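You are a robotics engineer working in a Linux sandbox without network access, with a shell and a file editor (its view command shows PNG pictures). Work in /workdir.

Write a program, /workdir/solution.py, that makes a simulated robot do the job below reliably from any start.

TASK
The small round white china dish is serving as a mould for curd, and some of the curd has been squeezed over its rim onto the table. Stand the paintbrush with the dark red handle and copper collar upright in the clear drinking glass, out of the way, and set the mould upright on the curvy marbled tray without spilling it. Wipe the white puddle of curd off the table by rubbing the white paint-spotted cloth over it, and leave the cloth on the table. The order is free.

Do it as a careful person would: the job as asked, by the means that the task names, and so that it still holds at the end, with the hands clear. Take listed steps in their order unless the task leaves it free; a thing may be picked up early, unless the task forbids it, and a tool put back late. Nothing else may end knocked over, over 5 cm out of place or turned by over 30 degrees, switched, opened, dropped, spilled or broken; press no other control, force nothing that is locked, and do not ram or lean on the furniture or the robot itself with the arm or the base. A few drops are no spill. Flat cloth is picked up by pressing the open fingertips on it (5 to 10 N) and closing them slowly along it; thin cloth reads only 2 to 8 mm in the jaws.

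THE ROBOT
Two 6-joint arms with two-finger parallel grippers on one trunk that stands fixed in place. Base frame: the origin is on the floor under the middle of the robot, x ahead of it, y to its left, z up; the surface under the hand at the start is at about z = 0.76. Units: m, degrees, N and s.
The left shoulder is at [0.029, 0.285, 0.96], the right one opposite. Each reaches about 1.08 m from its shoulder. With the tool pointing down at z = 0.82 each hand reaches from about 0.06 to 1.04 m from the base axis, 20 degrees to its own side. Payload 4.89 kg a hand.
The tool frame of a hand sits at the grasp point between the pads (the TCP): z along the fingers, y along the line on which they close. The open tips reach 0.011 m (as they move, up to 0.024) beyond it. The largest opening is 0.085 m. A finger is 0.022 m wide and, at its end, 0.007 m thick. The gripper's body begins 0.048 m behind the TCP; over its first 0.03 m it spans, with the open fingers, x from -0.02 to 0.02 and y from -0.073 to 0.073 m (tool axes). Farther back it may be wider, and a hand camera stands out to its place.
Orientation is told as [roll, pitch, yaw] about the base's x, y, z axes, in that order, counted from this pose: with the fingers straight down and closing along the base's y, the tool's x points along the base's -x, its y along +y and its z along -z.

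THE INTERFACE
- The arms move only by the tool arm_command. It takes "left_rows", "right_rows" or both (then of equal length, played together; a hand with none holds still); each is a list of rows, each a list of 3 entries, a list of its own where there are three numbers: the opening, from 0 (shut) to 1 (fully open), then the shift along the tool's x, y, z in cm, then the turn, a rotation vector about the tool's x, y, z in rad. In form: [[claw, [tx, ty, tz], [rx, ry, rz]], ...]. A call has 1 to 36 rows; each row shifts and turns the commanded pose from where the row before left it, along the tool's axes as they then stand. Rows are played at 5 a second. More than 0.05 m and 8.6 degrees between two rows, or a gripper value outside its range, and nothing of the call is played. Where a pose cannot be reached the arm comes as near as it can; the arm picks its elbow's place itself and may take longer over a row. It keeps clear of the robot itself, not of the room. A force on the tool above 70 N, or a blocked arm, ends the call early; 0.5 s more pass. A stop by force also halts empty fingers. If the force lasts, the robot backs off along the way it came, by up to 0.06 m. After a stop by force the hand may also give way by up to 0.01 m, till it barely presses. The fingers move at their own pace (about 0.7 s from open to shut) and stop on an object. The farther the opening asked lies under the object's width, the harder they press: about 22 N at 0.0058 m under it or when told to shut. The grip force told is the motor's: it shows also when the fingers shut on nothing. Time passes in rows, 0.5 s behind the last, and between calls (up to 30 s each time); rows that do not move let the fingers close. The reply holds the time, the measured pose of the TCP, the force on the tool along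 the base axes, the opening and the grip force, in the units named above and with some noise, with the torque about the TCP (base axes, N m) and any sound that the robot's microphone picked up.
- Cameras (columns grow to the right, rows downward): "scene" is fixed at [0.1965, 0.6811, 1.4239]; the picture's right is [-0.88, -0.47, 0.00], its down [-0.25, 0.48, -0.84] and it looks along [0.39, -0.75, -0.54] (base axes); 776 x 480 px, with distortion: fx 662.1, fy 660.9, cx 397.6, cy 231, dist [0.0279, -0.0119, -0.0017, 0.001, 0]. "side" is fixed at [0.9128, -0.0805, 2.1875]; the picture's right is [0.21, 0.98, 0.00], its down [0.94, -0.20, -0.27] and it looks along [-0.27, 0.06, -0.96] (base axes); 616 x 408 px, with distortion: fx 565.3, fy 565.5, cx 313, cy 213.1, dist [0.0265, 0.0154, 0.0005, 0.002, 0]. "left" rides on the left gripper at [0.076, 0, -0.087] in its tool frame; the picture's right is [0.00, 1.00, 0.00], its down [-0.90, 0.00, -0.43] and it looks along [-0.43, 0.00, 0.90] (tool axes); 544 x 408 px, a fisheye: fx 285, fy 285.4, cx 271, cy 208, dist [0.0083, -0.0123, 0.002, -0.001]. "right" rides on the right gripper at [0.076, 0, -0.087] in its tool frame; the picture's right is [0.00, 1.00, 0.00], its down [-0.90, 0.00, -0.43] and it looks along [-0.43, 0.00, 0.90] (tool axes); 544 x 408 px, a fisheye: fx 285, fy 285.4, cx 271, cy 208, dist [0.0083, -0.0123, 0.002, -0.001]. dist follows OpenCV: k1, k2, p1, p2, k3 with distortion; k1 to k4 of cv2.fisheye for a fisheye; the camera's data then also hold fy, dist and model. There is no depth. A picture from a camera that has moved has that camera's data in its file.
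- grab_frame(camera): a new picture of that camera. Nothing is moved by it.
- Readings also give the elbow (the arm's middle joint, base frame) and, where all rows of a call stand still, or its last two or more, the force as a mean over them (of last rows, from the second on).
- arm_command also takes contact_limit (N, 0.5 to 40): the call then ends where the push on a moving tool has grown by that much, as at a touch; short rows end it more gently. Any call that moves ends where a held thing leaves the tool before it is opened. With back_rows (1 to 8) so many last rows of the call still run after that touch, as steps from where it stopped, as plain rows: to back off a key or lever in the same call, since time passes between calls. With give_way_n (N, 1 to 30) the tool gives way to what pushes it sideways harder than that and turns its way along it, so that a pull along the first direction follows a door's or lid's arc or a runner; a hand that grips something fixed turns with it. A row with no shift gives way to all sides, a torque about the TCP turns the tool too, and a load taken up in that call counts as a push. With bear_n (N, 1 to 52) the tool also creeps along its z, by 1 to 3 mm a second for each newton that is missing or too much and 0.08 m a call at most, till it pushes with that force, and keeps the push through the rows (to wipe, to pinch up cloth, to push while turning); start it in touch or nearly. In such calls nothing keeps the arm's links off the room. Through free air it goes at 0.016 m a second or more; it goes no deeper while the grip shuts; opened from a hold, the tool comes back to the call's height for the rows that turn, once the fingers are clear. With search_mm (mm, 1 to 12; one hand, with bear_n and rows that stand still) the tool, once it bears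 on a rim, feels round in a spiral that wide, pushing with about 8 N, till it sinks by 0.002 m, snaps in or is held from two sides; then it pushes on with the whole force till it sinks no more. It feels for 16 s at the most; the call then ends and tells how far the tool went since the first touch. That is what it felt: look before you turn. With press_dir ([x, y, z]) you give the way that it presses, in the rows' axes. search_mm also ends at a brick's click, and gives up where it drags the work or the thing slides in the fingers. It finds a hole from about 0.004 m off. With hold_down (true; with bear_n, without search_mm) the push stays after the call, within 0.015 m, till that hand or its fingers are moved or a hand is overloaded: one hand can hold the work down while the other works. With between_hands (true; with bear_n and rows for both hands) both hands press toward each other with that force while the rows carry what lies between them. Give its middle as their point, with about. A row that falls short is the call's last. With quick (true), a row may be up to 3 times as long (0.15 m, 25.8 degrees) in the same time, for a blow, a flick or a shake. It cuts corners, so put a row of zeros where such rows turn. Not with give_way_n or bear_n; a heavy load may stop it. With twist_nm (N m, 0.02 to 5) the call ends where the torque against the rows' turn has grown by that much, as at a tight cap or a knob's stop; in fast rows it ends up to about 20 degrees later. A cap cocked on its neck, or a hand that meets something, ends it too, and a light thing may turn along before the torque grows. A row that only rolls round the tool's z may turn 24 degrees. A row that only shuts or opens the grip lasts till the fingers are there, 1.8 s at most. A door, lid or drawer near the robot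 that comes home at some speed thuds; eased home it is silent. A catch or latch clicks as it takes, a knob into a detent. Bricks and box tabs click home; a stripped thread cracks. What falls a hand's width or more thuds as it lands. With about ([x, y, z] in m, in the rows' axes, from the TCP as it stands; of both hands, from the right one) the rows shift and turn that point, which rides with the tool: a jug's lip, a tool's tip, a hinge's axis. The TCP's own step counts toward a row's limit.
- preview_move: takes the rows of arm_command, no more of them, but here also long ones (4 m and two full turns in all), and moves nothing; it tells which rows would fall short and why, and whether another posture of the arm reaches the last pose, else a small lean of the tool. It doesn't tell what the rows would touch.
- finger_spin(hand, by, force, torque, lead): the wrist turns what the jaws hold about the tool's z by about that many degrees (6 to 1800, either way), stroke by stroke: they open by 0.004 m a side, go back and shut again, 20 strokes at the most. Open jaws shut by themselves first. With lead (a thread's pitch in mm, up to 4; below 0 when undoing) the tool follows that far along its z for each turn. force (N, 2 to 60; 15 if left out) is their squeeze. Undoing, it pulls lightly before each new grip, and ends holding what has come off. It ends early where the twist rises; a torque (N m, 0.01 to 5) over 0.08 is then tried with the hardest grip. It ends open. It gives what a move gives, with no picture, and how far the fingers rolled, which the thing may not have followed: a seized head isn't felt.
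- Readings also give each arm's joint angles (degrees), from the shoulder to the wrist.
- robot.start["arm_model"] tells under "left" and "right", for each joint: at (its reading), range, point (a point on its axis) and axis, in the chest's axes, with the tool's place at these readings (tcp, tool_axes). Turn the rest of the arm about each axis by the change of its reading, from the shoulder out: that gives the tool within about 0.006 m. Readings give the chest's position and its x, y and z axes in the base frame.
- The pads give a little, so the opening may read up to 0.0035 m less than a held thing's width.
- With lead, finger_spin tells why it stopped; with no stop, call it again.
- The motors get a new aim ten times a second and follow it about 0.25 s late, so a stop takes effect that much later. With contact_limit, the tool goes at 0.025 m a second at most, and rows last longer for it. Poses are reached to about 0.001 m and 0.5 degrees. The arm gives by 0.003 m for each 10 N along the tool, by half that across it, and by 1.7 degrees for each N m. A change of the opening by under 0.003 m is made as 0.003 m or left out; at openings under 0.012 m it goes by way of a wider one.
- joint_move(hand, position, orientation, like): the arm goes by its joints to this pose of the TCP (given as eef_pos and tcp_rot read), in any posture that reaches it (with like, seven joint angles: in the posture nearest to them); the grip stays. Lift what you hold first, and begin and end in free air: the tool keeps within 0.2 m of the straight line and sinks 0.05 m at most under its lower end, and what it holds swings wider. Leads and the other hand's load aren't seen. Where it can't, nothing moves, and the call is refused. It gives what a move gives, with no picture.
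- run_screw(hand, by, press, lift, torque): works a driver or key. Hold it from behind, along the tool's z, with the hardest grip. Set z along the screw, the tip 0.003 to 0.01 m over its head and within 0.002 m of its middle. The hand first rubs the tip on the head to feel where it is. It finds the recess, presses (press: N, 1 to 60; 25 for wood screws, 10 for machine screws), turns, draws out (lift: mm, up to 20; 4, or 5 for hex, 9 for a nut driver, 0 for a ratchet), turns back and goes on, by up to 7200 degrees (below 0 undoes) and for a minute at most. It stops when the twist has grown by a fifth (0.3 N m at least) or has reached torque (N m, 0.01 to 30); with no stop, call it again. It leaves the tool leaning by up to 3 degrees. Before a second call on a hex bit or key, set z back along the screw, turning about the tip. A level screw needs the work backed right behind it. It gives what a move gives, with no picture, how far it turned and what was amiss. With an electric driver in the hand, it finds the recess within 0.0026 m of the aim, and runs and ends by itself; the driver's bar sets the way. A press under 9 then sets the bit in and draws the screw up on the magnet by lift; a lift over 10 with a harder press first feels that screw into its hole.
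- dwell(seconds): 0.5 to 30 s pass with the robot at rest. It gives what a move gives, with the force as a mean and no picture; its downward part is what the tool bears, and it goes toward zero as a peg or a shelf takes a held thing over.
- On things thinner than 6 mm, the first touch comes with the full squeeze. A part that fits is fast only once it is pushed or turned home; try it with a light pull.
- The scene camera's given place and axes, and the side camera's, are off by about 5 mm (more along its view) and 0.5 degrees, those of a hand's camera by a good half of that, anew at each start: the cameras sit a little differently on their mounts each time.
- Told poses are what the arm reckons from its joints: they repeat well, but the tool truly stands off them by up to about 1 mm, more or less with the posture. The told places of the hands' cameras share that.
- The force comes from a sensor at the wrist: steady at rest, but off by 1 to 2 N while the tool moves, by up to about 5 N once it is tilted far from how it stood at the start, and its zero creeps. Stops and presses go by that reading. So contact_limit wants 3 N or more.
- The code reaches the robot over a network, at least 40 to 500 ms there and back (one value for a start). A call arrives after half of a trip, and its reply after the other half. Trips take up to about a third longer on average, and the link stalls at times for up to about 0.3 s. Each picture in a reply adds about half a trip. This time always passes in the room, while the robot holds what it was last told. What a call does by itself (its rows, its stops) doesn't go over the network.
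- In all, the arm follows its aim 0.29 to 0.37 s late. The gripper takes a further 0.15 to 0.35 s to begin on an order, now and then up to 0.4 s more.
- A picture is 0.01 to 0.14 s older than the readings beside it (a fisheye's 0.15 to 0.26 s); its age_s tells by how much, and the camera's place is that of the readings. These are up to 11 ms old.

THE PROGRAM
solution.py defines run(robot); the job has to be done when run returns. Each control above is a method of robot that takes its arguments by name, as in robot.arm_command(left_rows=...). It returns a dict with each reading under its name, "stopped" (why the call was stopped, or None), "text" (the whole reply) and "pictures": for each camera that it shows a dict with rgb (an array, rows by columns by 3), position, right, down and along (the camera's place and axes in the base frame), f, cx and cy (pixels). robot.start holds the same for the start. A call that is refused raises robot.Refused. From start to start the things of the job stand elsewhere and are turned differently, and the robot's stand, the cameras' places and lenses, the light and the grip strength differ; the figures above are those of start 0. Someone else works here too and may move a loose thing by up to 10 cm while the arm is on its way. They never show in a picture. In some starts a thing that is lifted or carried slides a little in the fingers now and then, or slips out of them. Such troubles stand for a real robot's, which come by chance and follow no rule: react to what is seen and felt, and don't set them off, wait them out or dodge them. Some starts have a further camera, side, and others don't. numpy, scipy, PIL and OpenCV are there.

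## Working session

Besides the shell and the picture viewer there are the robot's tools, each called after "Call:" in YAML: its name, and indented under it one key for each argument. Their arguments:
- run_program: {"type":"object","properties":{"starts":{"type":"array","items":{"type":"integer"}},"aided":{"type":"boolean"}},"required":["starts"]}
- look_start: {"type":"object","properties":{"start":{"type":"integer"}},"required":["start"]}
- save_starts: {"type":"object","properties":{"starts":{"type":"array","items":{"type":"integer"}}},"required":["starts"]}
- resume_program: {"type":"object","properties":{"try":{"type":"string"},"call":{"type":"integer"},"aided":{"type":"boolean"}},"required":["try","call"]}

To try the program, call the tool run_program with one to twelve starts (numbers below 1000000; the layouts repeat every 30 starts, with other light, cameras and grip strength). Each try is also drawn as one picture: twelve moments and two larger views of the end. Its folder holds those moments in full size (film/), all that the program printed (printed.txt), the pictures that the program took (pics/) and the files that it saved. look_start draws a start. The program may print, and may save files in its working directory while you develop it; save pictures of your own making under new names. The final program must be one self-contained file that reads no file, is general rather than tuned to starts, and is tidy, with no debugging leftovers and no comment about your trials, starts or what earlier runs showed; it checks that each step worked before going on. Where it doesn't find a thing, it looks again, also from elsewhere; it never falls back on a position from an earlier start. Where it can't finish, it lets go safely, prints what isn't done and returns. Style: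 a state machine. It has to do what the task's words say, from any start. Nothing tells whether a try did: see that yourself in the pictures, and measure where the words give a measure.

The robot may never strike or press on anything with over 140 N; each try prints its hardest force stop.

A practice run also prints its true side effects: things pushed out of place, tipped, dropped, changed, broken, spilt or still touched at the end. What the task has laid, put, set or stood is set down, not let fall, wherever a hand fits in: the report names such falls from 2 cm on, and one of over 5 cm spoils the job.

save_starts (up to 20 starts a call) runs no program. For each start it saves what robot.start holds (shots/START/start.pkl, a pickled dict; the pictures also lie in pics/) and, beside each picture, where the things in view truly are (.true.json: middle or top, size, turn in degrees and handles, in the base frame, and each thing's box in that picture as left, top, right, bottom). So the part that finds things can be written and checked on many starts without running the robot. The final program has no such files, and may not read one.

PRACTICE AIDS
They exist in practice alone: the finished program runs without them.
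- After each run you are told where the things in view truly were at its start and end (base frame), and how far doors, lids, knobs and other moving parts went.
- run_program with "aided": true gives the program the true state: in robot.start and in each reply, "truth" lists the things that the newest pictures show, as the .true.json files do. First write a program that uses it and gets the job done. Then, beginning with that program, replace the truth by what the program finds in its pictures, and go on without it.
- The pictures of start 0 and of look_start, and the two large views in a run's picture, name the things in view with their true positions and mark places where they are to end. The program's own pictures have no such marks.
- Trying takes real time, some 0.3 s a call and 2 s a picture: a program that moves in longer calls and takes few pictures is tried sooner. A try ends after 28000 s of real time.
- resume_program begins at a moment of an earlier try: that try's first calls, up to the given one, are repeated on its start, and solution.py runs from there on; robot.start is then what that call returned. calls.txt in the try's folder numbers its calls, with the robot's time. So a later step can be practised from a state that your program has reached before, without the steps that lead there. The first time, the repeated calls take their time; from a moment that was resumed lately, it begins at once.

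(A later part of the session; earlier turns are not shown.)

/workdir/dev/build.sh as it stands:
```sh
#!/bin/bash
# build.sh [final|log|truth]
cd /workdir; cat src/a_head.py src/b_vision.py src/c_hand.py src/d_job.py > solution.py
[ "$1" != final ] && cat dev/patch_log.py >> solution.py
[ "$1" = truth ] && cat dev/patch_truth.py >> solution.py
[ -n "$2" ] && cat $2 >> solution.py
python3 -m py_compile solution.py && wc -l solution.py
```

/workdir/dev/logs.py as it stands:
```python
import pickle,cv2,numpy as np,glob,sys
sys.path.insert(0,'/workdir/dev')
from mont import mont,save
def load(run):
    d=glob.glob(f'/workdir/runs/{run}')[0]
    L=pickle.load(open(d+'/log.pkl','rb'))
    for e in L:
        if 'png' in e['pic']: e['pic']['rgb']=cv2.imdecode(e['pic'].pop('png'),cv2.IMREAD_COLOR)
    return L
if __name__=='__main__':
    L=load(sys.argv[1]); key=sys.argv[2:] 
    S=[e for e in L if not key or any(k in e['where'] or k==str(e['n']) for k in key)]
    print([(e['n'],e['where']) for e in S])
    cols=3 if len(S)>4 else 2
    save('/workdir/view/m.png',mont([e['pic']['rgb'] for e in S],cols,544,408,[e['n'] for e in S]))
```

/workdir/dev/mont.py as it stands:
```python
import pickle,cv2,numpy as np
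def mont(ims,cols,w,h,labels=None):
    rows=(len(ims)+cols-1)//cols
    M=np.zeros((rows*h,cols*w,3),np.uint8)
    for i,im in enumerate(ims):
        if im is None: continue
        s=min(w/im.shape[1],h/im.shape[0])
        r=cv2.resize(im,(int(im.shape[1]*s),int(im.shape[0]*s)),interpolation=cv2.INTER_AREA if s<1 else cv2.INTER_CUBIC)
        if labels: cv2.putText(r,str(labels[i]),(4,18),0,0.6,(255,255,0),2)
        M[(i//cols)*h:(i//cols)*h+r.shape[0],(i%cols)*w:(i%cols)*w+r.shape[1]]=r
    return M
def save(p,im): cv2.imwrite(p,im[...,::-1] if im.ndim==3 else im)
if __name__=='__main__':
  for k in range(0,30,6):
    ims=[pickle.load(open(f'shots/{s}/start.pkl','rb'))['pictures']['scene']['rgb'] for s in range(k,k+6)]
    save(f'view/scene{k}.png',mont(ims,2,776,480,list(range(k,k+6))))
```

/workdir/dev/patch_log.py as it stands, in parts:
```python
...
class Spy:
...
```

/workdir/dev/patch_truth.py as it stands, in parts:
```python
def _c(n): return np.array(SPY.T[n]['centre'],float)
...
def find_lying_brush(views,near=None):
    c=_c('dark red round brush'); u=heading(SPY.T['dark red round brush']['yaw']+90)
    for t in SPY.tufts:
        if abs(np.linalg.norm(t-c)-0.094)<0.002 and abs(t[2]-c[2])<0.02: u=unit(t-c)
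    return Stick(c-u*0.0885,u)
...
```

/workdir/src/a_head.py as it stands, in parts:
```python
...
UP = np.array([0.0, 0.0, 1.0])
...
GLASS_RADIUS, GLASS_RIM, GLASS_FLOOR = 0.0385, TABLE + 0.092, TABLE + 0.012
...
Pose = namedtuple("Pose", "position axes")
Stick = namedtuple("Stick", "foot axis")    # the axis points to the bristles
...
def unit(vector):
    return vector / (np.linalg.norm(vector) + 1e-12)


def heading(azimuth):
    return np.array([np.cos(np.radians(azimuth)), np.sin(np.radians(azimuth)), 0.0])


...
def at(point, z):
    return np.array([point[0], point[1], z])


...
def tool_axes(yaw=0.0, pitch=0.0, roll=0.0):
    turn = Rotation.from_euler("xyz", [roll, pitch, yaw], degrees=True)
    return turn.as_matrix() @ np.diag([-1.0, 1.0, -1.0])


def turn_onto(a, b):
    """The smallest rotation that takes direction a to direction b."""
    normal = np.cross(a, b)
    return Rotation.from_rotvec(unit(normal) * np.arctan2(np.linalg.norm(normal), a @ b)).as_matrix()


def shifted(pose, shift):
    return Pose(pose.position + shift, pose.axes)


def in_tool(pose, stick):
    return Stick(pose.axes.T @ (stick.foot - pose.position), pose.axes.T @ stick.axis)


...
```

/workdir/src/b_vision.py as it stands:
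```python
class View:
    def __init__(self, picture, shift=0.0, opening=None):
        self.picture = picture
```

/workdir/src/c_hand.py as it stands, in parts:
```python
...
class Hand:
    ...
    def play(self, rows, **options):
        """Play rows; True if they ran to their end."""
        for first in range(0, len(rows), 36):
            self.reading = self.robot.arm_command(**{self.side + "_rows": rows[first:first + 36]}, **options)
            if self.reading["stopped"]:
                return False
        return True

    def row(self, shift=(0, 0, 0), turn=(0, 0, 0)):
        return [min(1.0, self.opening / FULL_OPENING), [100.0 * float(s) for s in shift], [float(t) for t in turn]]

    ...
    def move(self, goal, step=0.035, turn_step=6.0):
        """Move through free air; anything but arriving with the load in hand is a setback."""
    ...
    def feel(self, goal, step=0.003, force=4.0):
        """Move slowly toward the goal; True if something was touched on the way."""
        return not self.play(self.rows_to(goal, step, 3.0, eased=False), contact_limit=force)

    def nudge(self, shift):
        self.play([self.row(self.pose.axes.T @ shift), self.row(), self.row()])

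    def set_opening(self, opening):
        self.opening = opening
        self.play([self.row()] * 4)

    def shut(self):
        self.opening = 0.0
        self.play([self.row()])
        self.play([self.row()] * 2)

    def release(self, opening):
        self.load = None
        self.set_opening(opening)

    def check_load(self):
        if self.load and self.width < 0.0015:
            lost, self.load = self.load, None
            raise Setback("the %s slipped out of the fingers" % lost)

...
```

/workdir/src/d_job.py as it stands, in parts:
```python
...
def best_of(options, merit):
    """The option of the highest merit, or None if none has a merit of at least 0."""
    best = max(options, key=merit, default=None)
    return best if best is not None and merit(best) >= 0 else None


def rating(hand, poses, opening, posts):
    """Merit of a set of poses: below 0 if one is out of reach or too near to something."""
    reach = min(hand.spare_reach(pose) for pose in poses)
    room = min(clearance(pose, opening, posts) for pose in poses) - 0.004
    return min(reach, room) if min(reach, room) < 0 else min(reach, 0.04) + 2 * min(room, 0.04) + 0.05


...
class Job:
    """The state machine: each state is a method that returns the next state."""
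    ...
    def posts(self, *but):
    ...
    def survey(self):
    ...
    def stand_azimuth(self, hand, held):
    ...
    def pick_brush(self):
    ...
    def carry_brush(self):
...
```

```bash
cd /workdir; ls -l --time-style=full-iso runs/01[12]_*/trace.txt runs/01[12]_*/film.png | awk '{print $7, $9}' | cut -c1-8,19-; head -5 runs/012_start42/calls.txt | cut -c1-200; grep -E "^(68|69) " runs/012_start42/trace.txt | cut -c200-; grep -E "pinch_cloth l" runs/012*/trace.txt | cut -c1-150
```

```text
00:00:00 runs/011_start31/film.png
05:45:23 runs/011_start31/trace.txt
00:00:00 runs/011_start34/film.png
05:58:50 runs/011_start34/trace.txt
00:00:00 runs/012_start30/film.png
08:30:57 runs/012_start30/trace.txt
00:00:00 runs/012_start32/film.png
06:35:20 runs/012_start32/trace.txt
00:00:00 runs/012_start33/film.png
06:38:29 runs/012_start33/trace.txt
00:00:00 runs/012_start35/film.png
06:39:30 runs/012_start35/trace.txt
00:00:00 runs/012_start36/film.png
06:35:50 runs/012_start36/trace.txt
00:00:00 runs/012_start37/film.png
06:36:30 runs/012_start37/trace.txt
00:00:00 runs/012_start38/film.png
06:40:18 runs/012_start38/trace.txt
00:00:00 runs/012_start39/film.png
06:37:34 runs/012_start39/trace.txt
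00:00:00 runs/012_start40/film.png
06:37:29 runs/012_start40/trace.txt
00:00:00 runs/012_start41/film.png
06:39:40 runs/012_start41/trace.txt
00:00:00 runs/012_start42/film.png
06:05:32 runs/012_start42/trace.txt
00:00:00 runs/012_start43/film.png
06:36:06 runs/012_start43/trace.txt
1 2.6 s arm_command
2 4.0 s arm_command
3 4.2 s grab_frame
4 6.6 s arm_command
5 8.1 s arm_command
commanded pose is now the measured one | br[0.762,-0.091,0.86]7 gl[0.792,-0.107,0.806]0 di[0.626,-0.224,0.773]0 tr[0.851,0.166,0.77]0 cl[0.638,-0.037,0.763]
224,0.773]0 tr[0.851,0.166,0.77]0 cl[0.638,-0.037,0.763]
runs/012_start30/trace.txt:182 pinch_cloth l n24 {'bear_n': 7.0} t367 [0.63, 0.0998, 0.7876] [0.0, 0.2, 0.0] F[-0.5, 0.6, 6.6] w0.0048 g27 q[17, 37, 0
runs/012_start32/trace.txt:92 pinch_cloth l n24 {'bear_n': 7.0} t169 [0.6383, -0.0377, 0.7868] [-0.1, -0.1, 0.2] F[0.2, 1.9, 6.3] w0.0112 g26 q[28, 46
runs/012_start33/trace.txt:92 pinch_cloth l n24 {'bear_n': 7.0} t194 [0.6388, -0.0375, 0.7873] [0.0, -0.3, 0.2] F[-1.2, -1.1, 7.3] w0.0067 g37 q[28, 4
runs/012_start35/trace.txt:114 pinch_cloth l n24 {'bear_n': 7.0} t196 [0.6883, -0.0372, 0.788] [0.0, -0.3, 0.1] F[-1.5, 0.1, 8.4] w0.0108 g25 q[26, 50
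runs/012_start36/trace.txt:92 pinch_cloth l n24 {'bear_n': 7.0} t182 [0.6387, -0.0368, 0.7878] [0.0, 0.0, 0.0] F[0.4, -0.8, 6.0] w0.0080 g11 q[28, 46,
runs/012_start37/trace.txt:114 pinch_cloth l n24 {'bear_n': 7.0} t193 [0.6384, -0.0873, 0.7878] [-0.1, 0.2, 0.0] F[-0.3, 0.4, 6.8] w0.0112 g22 q[31, 5
runs/012_start38/trace.txt:92 pinch_cloth l n24 {'bear_n': 7.0} t176 [0.6385, -0.0376, 0.7875] [-0.3, -0.3, 0.3] F[0.0, -0.8, 7.6] w0.0083 g21 q[28, 4
runs/012_start39/trace.txt:91 pinch_cloth l n24 {'bear_n': 7.0} t192 [0.588, -0.0875, 0.7873] [-0.2, -0.3, 0.0] F[0.9, -0.2, 7.5] w0.0111 g36 q[33, 45
runs/012_start40/trace.txt:92 pinch_cloth l n24 {'bear_n': 7.0} t157 [0.6888, -0.0378, 0.7875] [-0.4, 0.0, 0.0] F[-0.1, 0.0, 6.9] w0.0096 g20 q[26, 51
runs/012_start41/trace.txt:92 pinch_cloth l n24 {'bear_n': 7.0} t203 [0.6884, -0.0372, 0.788] [0.2, -0.1, 0.0] F[-1.3, 0.6, 7.6] w0.0080 g12 q[26, 51,
runs/012_start43/trace.txt:92 pinch_cloth l n24 {'bear_n': 7.0} t145 [0.6883, -0.0373, 0.7878] [-0.4, -0.2, -0.1] F[-2.2, 0.1, 7.3] w0.0076 g26 q[26, 
```

```bash
cd /workdir; python3 - <<'E'
import sys; sys.path.insert(0,'dev')
from logs import *
ims=[];lab=[]
for s in (32,33,35,36,37,38,39,40,41,43):
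    L=load(f'012_start{s}')
    e=[e for e in L if e['where'].startswith('wipe/view')][-1]
    ims.append(e['pic']['rgb'][:270]); lab.append(s)
save('view/m.png',mont(ims,3,544,270,lab))
E
```

```text
(no output)
```

View /workdir/view/m.png

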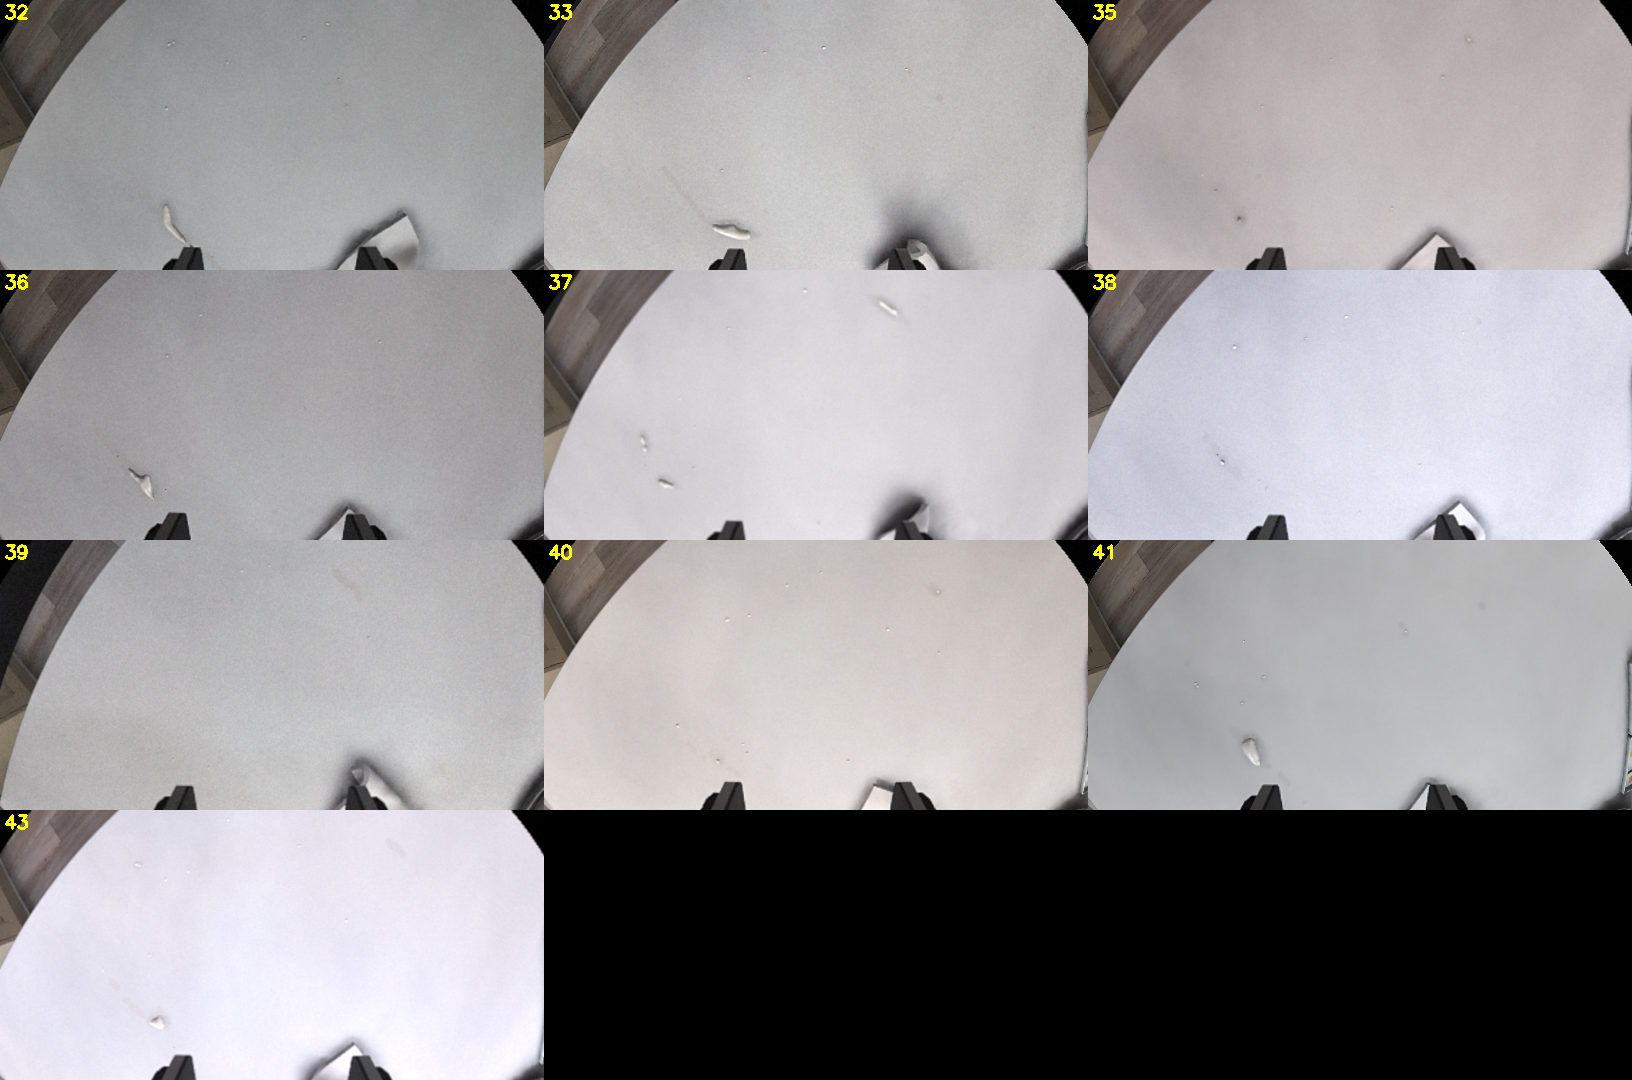

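```bash
cd /workdir; python3 - <<'E'
import sys; sys.path.insert(0,'dev')
from logs import *
L=load('012_start43')
print([(e['n'],e['where'].split('/')[0]) for e in L])
S=L[:4]+L[5:13]
save('view/m.png',mont([e['pic']['rgb'] for e in S],3,544,408,[e['n'] for e in S]))
print({k:v for k,v in L[0]['pic'].items() if k!='rgb'})
E
```

```text
[(3, 'survey'), (6, 'survey'), (9, 'survey'), (12, 'survey'), (13, 'survey'), (18, 'pick_brush'), (23, 'pick_brush'), (25, 'pick_brush'), (30, 'pick_brush'), (35, 'carry_brush'), (37, 'carry_brush'), (39, 'carry_brush'), (44, 'stand_brush'), (49, 'check_brush'), (52, 'check_brush'), (55, 'pick_dish'), (59, 'pick_dish'), (61, 'pick_dish'), (65, 'pick_dish'), (67, 'carry_dish'), (69, 'carry_dish'), (71, 'carry_dish'), (73, 'carry_dish'), (78, 'carry_dish'), (82, 'pinch_cloth'), (86, 'pinch_cloth'), (90, 'pinch_cloth'), (94, 'pinch_cloth'), (113, 'wipe'), (117, 'wipe'), (118, 'wipe')]
{'position': array([0.3635, 0.1302, 1.1559]), 'right': array([ 5.e-04,  1.e+00, -1.e-03]), 'down': array([ 9.029e-01, -1.000e-04,  4.299e-01]), 'along': array([ 0.4299, -0.0011, -0.9029]), 'f': 285.0, 'cx': 271.0, 'cy': 208.0, 'fy': 285.4, 'dist': array([ 0.0083, -0.0123,  0.002 , -0.001 ]), 'model': 'fisheye', 'age_s': 0.166}
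```

View /workdir/view/m.png

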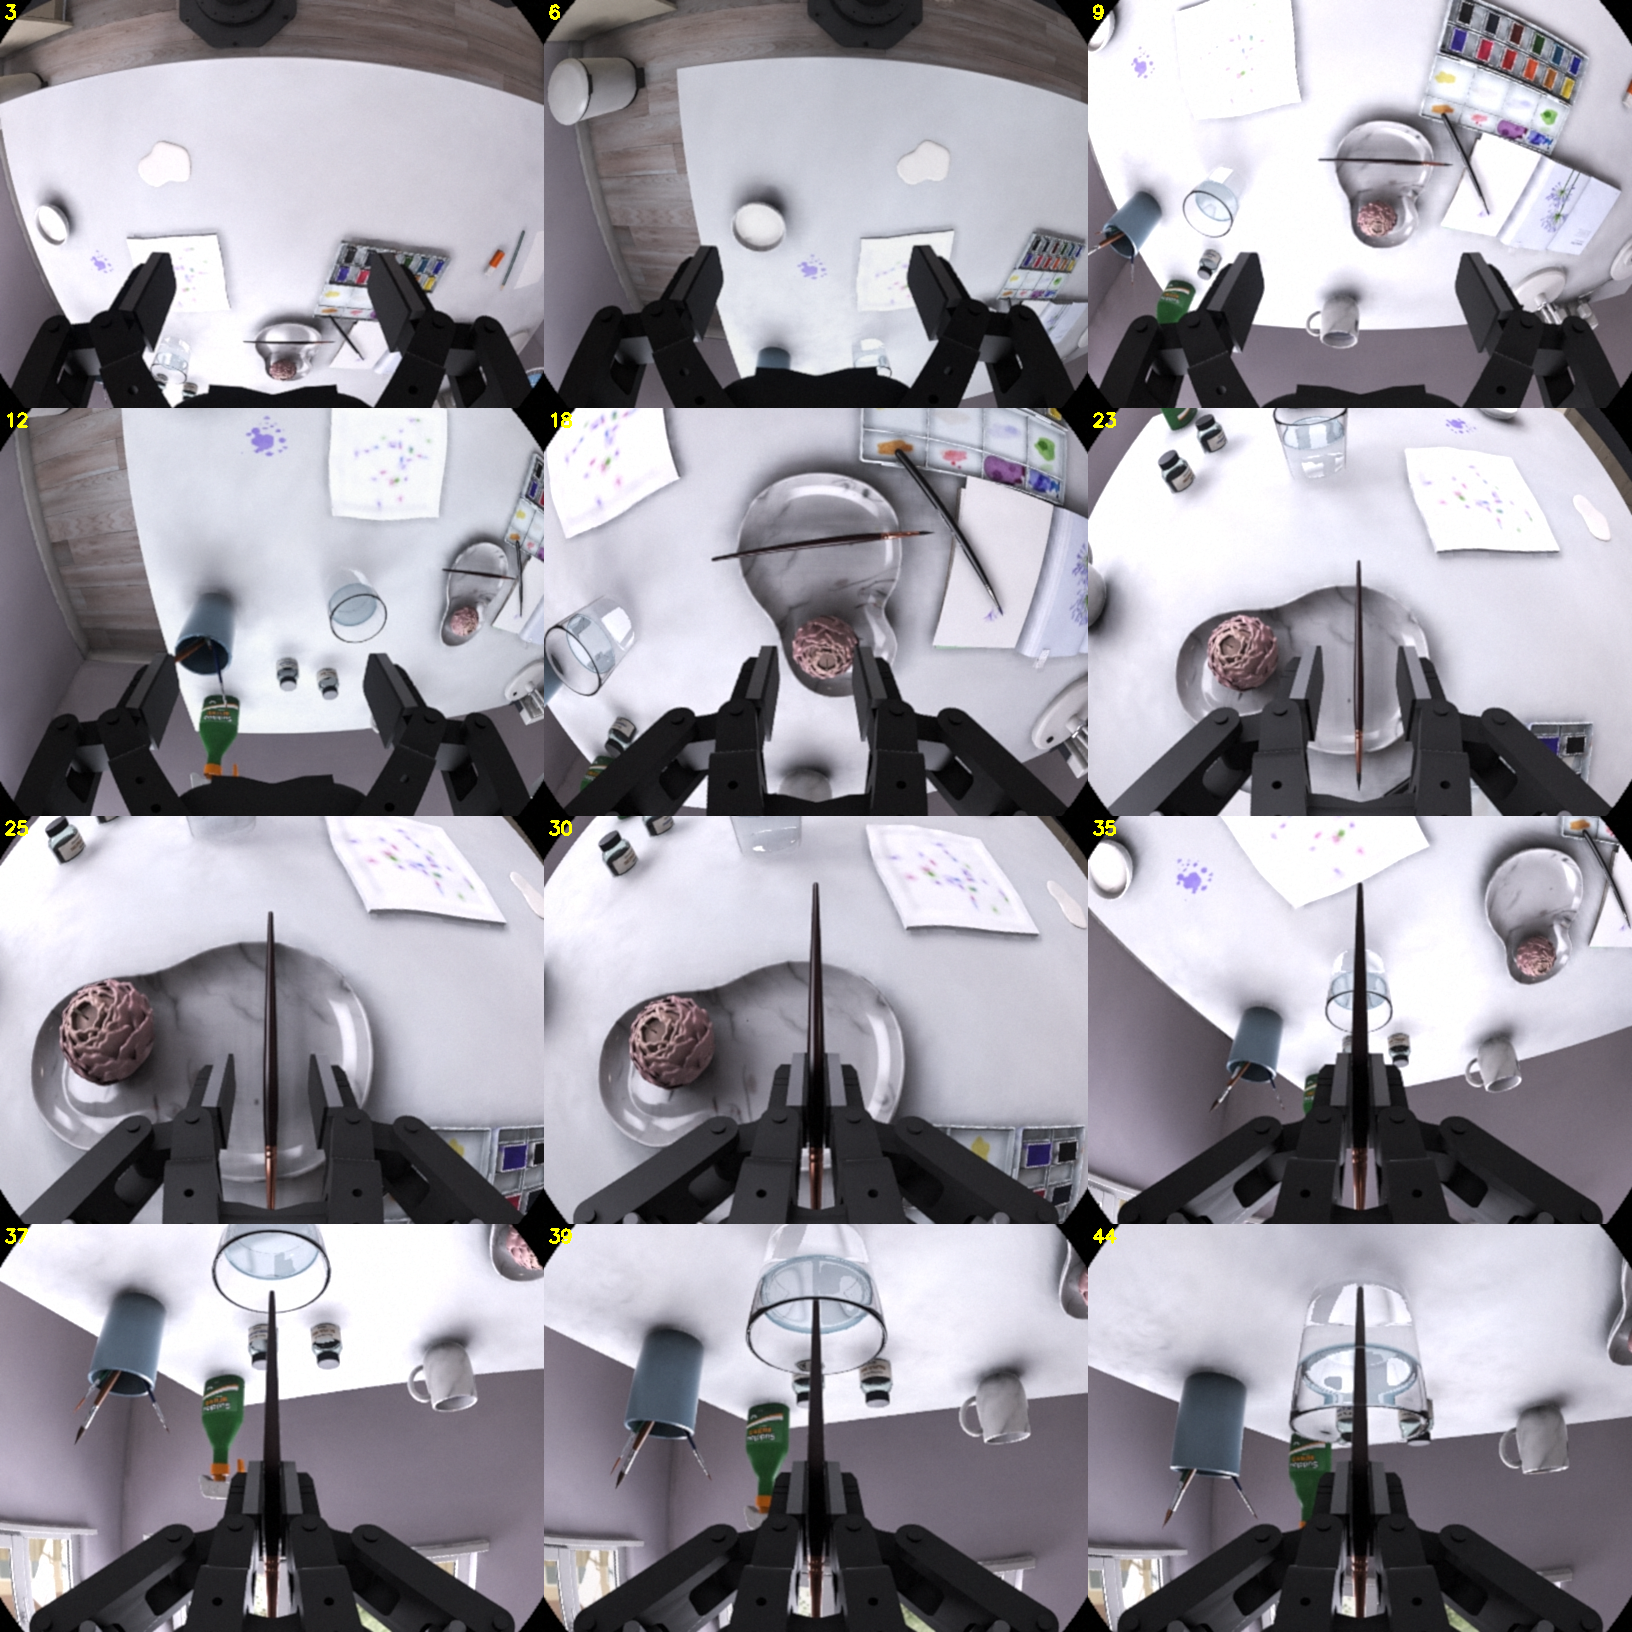

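```bash
cd /workdir; python3 - <<'E'
import sys; sys.path.insert(0,'dev')
from logs import *
L=load('012_start43'); S=[e for e in L if e['n'] in (49,52,55,59,61,67,73,78)]
L=load('012_start35'); S+=[e for e in L if e['where'].startswith(('check_brush','straighten'))][:4]
save('view/m.png',mont([e['pic']['rgb'] for e in S],4,408,306,[e['n'] for e in S]))
E
```

```text
(no output)
```

View /workdir/view/m.png

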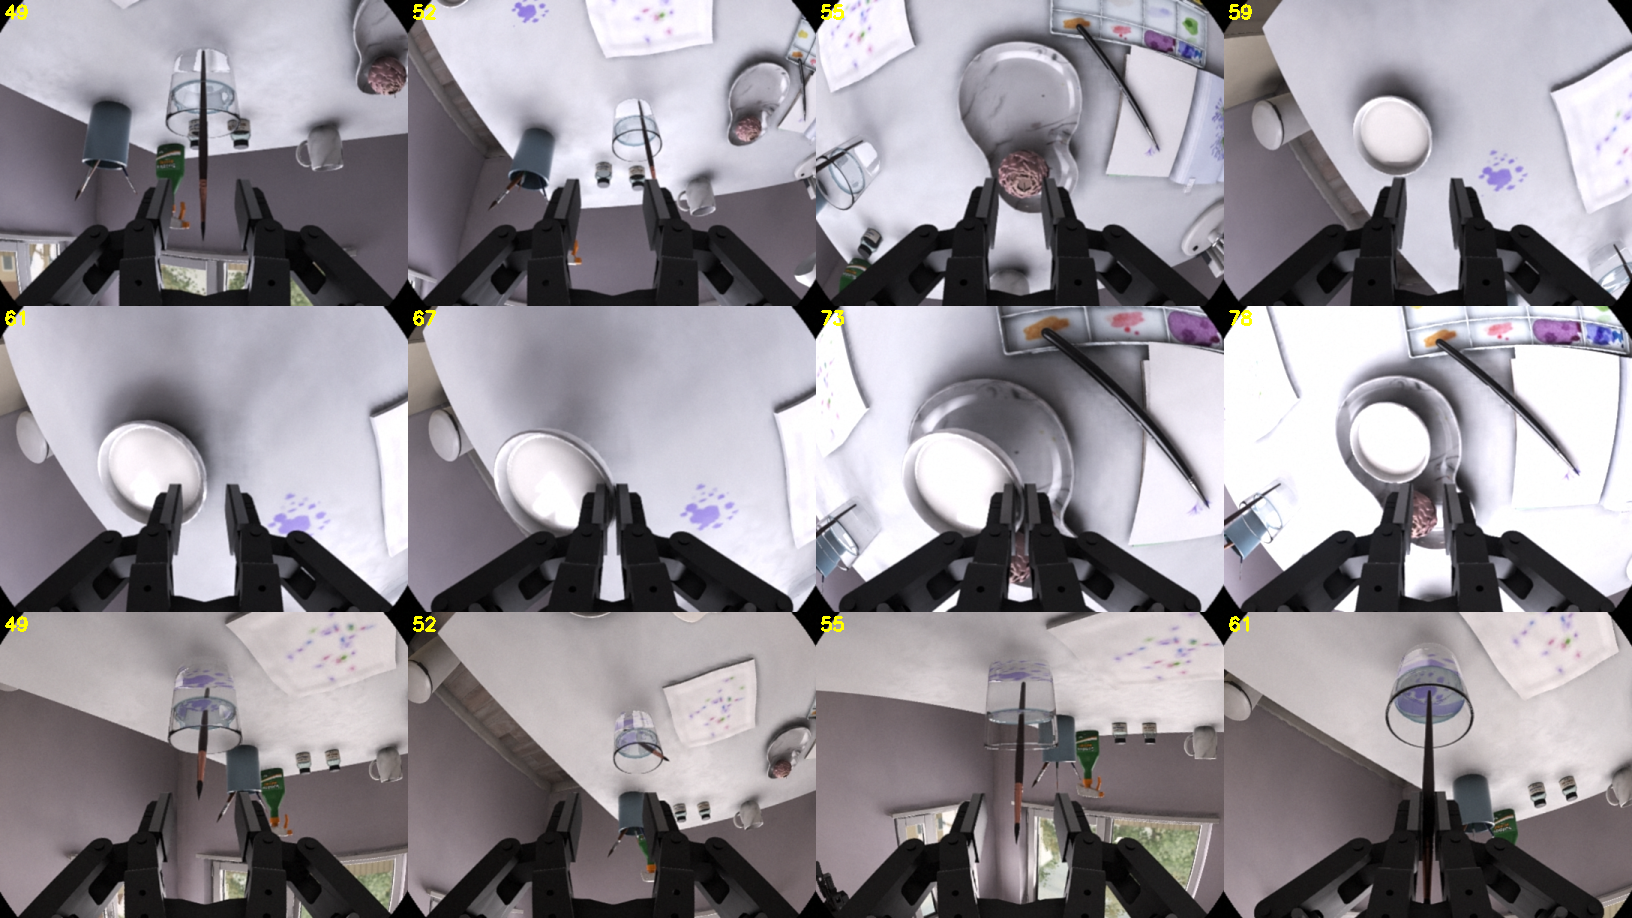

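```bash
cd /workdir; f(){ grep -E "stand_brush/(feel|nudge|release|set_op|move)" runs/012_start$1/trace.txt | sed -E 's/ q\[[^]]*\]//; s/stopped in.*\|/STOP |/; s/ di\[.*//; s/stand_brush.//; s/\{[^}]*\}//' | sed -n "$2p" | cut -c1-175; echo; }; f 30 '2,8p;11,16'; f 39 '2,8'; f 37 '3,8'; f 38 '3,8'
```

```text
41 move l n6  t78 [0.5988, -0.1383, 0.9045] [0.7, -49.5, -39.1] F[-1.7, 1.6, -0.9] w0.0081 g28  | br[0.609,-0.145,0.868]5 gl[0.633,-0.165,0.806]0
42 feel l n20  t81 [0.5988, -0.1377, 0.8968] [0.8, -49.7, -39.2] F[-1.0, 2.3, 0.8] w0.0081 g28 STOP | br[0.609,-0.145,0.861]5 gl[0.633,-0.165,0.806]0
43 nudge l n3  t83 [0.5988, -0.1377, 0.8968] [0.8, -49.6, -39.2] F[-1.1, 2.3, 0.2] w0.0081 g28  | br[0.609,-0.145,0.861]5 gl[0.633,-0.165,0.806]0
45 release/set_opening l n4  t85 [0.5989, -0.1376, 0.8968] [0.4, -49.4, -38.5] F[-0.7, 2.5, 0.1] w0.0096 g0  | br[0.607,-0.145,0.854]24 gl[0.633,-0.165,0.806]0
46 set_opening l n4  t88 [0.5989, -0.1376, 0.8968] [0.4, -49.4, -38.5] F[-0.8, 2.3, 0.0] w0.0137 g0  | br[0.607,-0.145,0.854]24 gl[0.633,-0.165,0.806]0
47 set_opening l n4  t90 [0.5989, -0.1376, 0.8968] [0.4, -49.4, -38.5] F[-0.7, 2.4, 0.0] w0.0376 g0  | br[0.607,-0.145,0.854]24 gl[0.633,-0.165,0.806]0
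48 move l n7  t93 [0.5569, -0.1048, 0.9431] [0.4, -49.4, -38.5] F[-1.3, 1.8, -0.7] w0.0376 g0  | br[0.613,-0.151,0.842]39 gl[0.633,-0.165,0.806]0
64 feel l n20  t126 [0.5998, -0.1385, 0.9122] [0.0, -31.6, -38.5] F[-0.9, 2.2, 0.7] w0.0081 g28 STOP | br[0.608,-0.145,0.861]4 gl[0.633,-0.165,0.806]0
65 nudge l n3  t128 [0.5998, -0.1385, 0.9122] [0.0, -31.5, -38.5] F[-1.0, 2.6, 0.3] w0.0081 g28  | br[0.608,-0.145,0.861]4 gl[0.633,-0.165,0.806]0
67 release/set_opening l n4  t131 [0.5998, -0.1385, 0.9122] [0.0, -31.6, -38.5] F[-1.1, 2.5, 0.1] w0.0100 g0  | br[0.607,-0.143,0.859]14 gl[0.633,-0.165,0.806]0
68 set_opening l n4  t133 [0.5998, -0.1385, 0.9122] [0.0, -31.6, -38.5] F[-1.1, 2.5, 0.2] w0.0140 g0  | br[0.607,-0.143,0.859]14 gl[0.633,-0.165,0.806]0
69 set_opening l n4  t135 [0.5998, -0.1385, 0.9122] [0.0, -31.6, -38.5] F[-0.9, 2.4, 0.2] w0.0380 g0  | br[0.607,-0.143,0.859]14 gl[0.633,-0.165,0.806]0
70 move l n7  t138 [0.5712, -0.1153, 0.9723] [0.0, -31.7, -38.5] F[-0.9, 2.1, -1.0] w0.0380 g0  | br[0.612,-0.152,0.843]38 gl[0.633,-0.165,0.806]0

40 move l n6  t80 [0.6486, -0.3058, 0.904] [-0.5, -49.2, -43.2] F[0.5, -2.7, 0.1] w0.0076 g37  | br[0.657,-0.315,0.868]5 gl[0.681,-0.336,0.806]0
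41 feel l n20  t84 [0.6474, -0.3051, 0.8959] [-0.8, -49.3, -43.0] F[0.7, -1.0, 1.4] w0.0076 g37 STOP | br[0.656,-0.314,0.861]5 gl[0.681,-0.336,0.806]0
42 nudge l n3  t85 [0.6474, -0.3051, 0.8959] [-0.8, -49.3, -43.0] F[0.3, -0.7, 0.6] w0.0076 g37  | br[0.656,-0.314,0.861]5 gl[0.681,-0.336,0.806]0
44 release/set_opening l n4  t88 [0.6474, -0.305, 0.8959] [-0.8, -49.3, -43.5] F[0.6, -0.9, 0.3] w0.0092 g0  | br[0.656,-0.313,0.86]6 gl[0.681,-0.336,0.806]0
45 set_opening l n4  t90 [0.6474, -0.305, 0.8959] [-0.8, -49.3, -43.5] F[0.5, -0.9, 0.2] w0.0141 g0  | br[0.657,-0.312,0.86]6 gl[0.681,-0.336,0.806]0
46 set_opening l n4  t93 [0.6474, -0.305, 0.8959] [-0.8, -49.3, -43.5] F[0.5, -1.2, 0.3] w0.0380 g0  | br[0.664,-0.307,0.86]9 gl[0.681,-0.336,0.806]0
47 move l n7  t95 [0.6098, -0.2687, 0.9421] [-0.8, -49.3, -43.4] F[0.2, -0.3, -0.5] w0.0380 g0  | br[0.706,-0.337,0.843]38 gl[0.681,-0.336,0.806]0

42 feel l n21  t70 [0.8848, -0.0163, 0.8966] [0.7, -49.1, -20.9] F[1.1, 0.5, -0.4] w0.0079 g25 STOP | br[0.896,-0.021,0.861]4 gl[0.926,-0.031,0.806]0
43 nudge l n3  t71 [0.8847, -0.0163, 0.8966] [0.7, -49.0, -20.9] F[0.7, 0.7, -0.5] w0.0079 g24  | br[0.896,-0.021,0.861]4 gl[0.926,-0.031,0.806]0
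45 release/set_opening l n4  t73 [0.8848, -0.0163, 0.8966] [0.7, -49.0, -20.9] F[0.8, 1.0, -0.9] w0.0097 g0  | br[0.896,-0.021,0.853]25 gl[0.926,-0.031,0.806]0
46 set_opening l n4  t75 [0.8847, -0.0163, 0.8966] [0.7, -49.0, -20.9] F[0.6, 0.6, -1.1] w0.0136 g0  | br[0.896,-0.021,0.853]25 gl[0.926,-0.031,0.806]0
47 set_opening l n4  t77 [0.8847, -0.0163, 0.8966] [0.7, -49.0, -20.9] F[0.7, 0.2, -0.7] w0.0376 g0  | br[0.896,-0.021,0.853]25 gl[0.926,-0.031,0.806]0
48 move l n7  t79 [0.8352, 0.0019, 0.9431] [0.7, -49.1, -20.9] F[1.2, 0.9, -0.8] w0.0376 g0  | br[0.903,-0.023,0.843]38 gl[0.926,-0.031,0.806]0

42 feel l n20  t72 [0.8415, -0.0696, 0.8971] [-0.1, -49.8, -24.5] F[0.1, -2.6, 0.4] w0.0080 g41 STOP | br[0.853,-0.075,0.861]5 gl[0.882,-0.089,0.806]0
43 nudge l n3  t74 [0.8414, -0.0696, 0.8971] [-0.1, -49.7, -24.5] F[0.1, -2.7, 0.2] w0.0080 g40  | br[0.853,-0.075,0.861]5 gl[0.882,-0.089,0.806]0
45 release/set_opening l n4  t76 [0.8414, -0.0696, 0.8971] [-0.1, -49.7, -24.5] F[-0.2, -2.6, 0.1] w0.0092 g0  | br[0.852,-0.074,0.861]5 gl[0.882,-0.089,0.806]0
46 set_opening l n4  t78 [0.8414, -0.0696, 0.8971] [-0.1, -49.7, -24.5] F[0.1, -2.5, 0.1] w0.0145 g0  | br[0.852,-0.074,0.861]5 gl[0.882,-0.089,0.806]0
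47 set_opening l n4  t80 [0.8414, -0.0696, 0.8971] [-0.1, -49.7, -24.5] F[0.2, -2.5, -0.1] w0.0384 g0  | br[0.852,-0.074,0.861]5 gl[0.882,-0.089,0.806]0
48 move l n7  t82 [0.7934, -0.0473, 0.943] [-0.1, -49.7, -24.5] F[0.0, -2.5, -0.2] w0.0384 g0  | br[0.852,-0.074,0.861]5 gl[0.882,-0.089,0.806]0
```

```bash
cd /workdir; cat > dev/exp_lean.py <<'E'

def standing_pose2(held, glass, azimuth, side, lean, at_rim):
    toward = heading(azimuth + side)
    slope = np.tan(np.radians(lean))
    axes = tool_axes(azimuth, -45.0)
    axes = turn_onto(UP, unit(UP + toward * slope)) @ turn_onto(axes @ held.axis, UP) @ axes
    foot = at(glass, GLASS_FLOOR) + toward * (at_rim - slope * (GLASS_RIM - GLASS_FLOOR))
    return Pose(foot - axes @ held.foot, axes), toward

def true_brush(J):
    c=_c('dark red round brush')
    for t in SPY.tufts:
        if abs(np.linalg.norm(t-c)-0.094)<0.003:
            u=unit(t-c); return Stick(c-u*0.0885,u)
    tl=np.radians(SPY.T['dark red round brush']['tilt'])
    u=unit(at(c-_c('water glass'),0))*np.sin(tl)+UP*np.cos(tl)
    return Stick(c-u*0.0885,u)

VARIANTS=[(180,4.5,0.0312),(90,4.5,0.0312),(0,4.5,0.0312),(180,4.5,0.0335),(90,4.5,0.0335),(0,4.5,0.0335),(90,8,0.0325)]
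def experiment(J):
    hand=J.hands[0]; J.hand=hand
    J.glass,J.dish=_c('water glass'),_c('china mixing dish'); J.brush=find_lying_brush([])
    J.pick_brush(); J.carry_brush(); res={}
    for k in range(21):
        v=VARIANTS[k%len(VARIANTS)]
        J.glass=_c('water glass')
        pose,toward=standing_pose2(J.held,J.glass,J.azimuth,*v)
        hand.move(shifted(pose,UP*0.016-toward*0.015),step=0.01,turn_step=3.0)
        hand.move(shifted(pose,UP*0.006),step=0.005)
        hand.feel(shifted(pose,-UP*0.012),step=0.001,force=3.0)
        hand.nudge(UP*0.0005)
        hand.release(0.009); a=SPY.T['dark red round brush']['tilt']
        for opening in (0.014,0.038): hand.set_opening(opening)
        b=SPY.T['dark red round brush']['tilt']
        hand.move(shifted(hand.pose,-hand.pose.axes[:,2]*0.07),step=0.015)
        hand.play([hand.row()]*15)
        res.setdefault(v,[]).append('%d/%d/%d'%(a,b,SPY.T['dark red round brush']['tilt']))
        J.glass=_c('water glass'); brush=J.brush=true_brush(J)
        def grip_for(o):
            axes=turn_onto(UP,brush.axis)@tool_axes(o[0],-o[1])
            return Pose(brush.foot+brush.axis*0.125-axes[:,2]*0.012,axes)
        def merit(o):
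            g=grip_for(o)
            value=rating(hand,[g,shifted(g,-g.axes[:,2]*0.06)],0.042,J.posts('brush'))
            if value<0 or g.axes[2,2]>-0.38 or J.stand_azimuth(hand,in_tool(g,brush)) is None: return -1.0
            return value+0.1-0.001*abs(o[1]-45)-0.0003*abs(o[0]-J.azimuth)
        o=best_of(product(J.azimuth+np.arange(-60.,61.,15.),(60.,45.,36.,27.)),merit)
        if o is None: print('no option'); break
        g=grip_for(o); hand.opening=0.042
        hand.move(shifted(hand.pose,UP*0.05))
        hand.move(shifted(g,UP*0.04-g.axes[:,2]*0.09))
        hand.move(shifted(g,-g.axes[:,2]*0.05),step=0.02)
        hand.move(g,step=0.008); hand.shut(); hand.load='brush'; hand.check_load()
        J.held=in_tool(hand.pose,true_brush(J)); J.brush=None
        hand.move(shifted(hand.pose,brush.axis*0.025+UP*0.004),step=0.005)
        J.azimuth=J.stand_azimuth(hand,J.held)
        pose,toward=standing_pose2(J.held,J.glass,J.azimuth,0,0,0)
        hand.move(shifted(pose,UP*0.035),step=0.008,turn_step=3.0)
        J.held=in_tool(hand.pose,true_brush(J))
        RES.update(res)
    RES.update(res)
RES={}
def run(robot):
    global SPY
    SPY=Spy(robot)
    for c in ('scene','left'): SPY.grab_frame(camera=c)
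    J=Job(SPY)
    try:
        J.survey(); experiment(J)
    except Setback as e: print(e)
    for v,r in RES.items(): print(v,*r)
E
bash dev/build.sh truth dev/exp_lean.py
```

```text
792 solution.py
```

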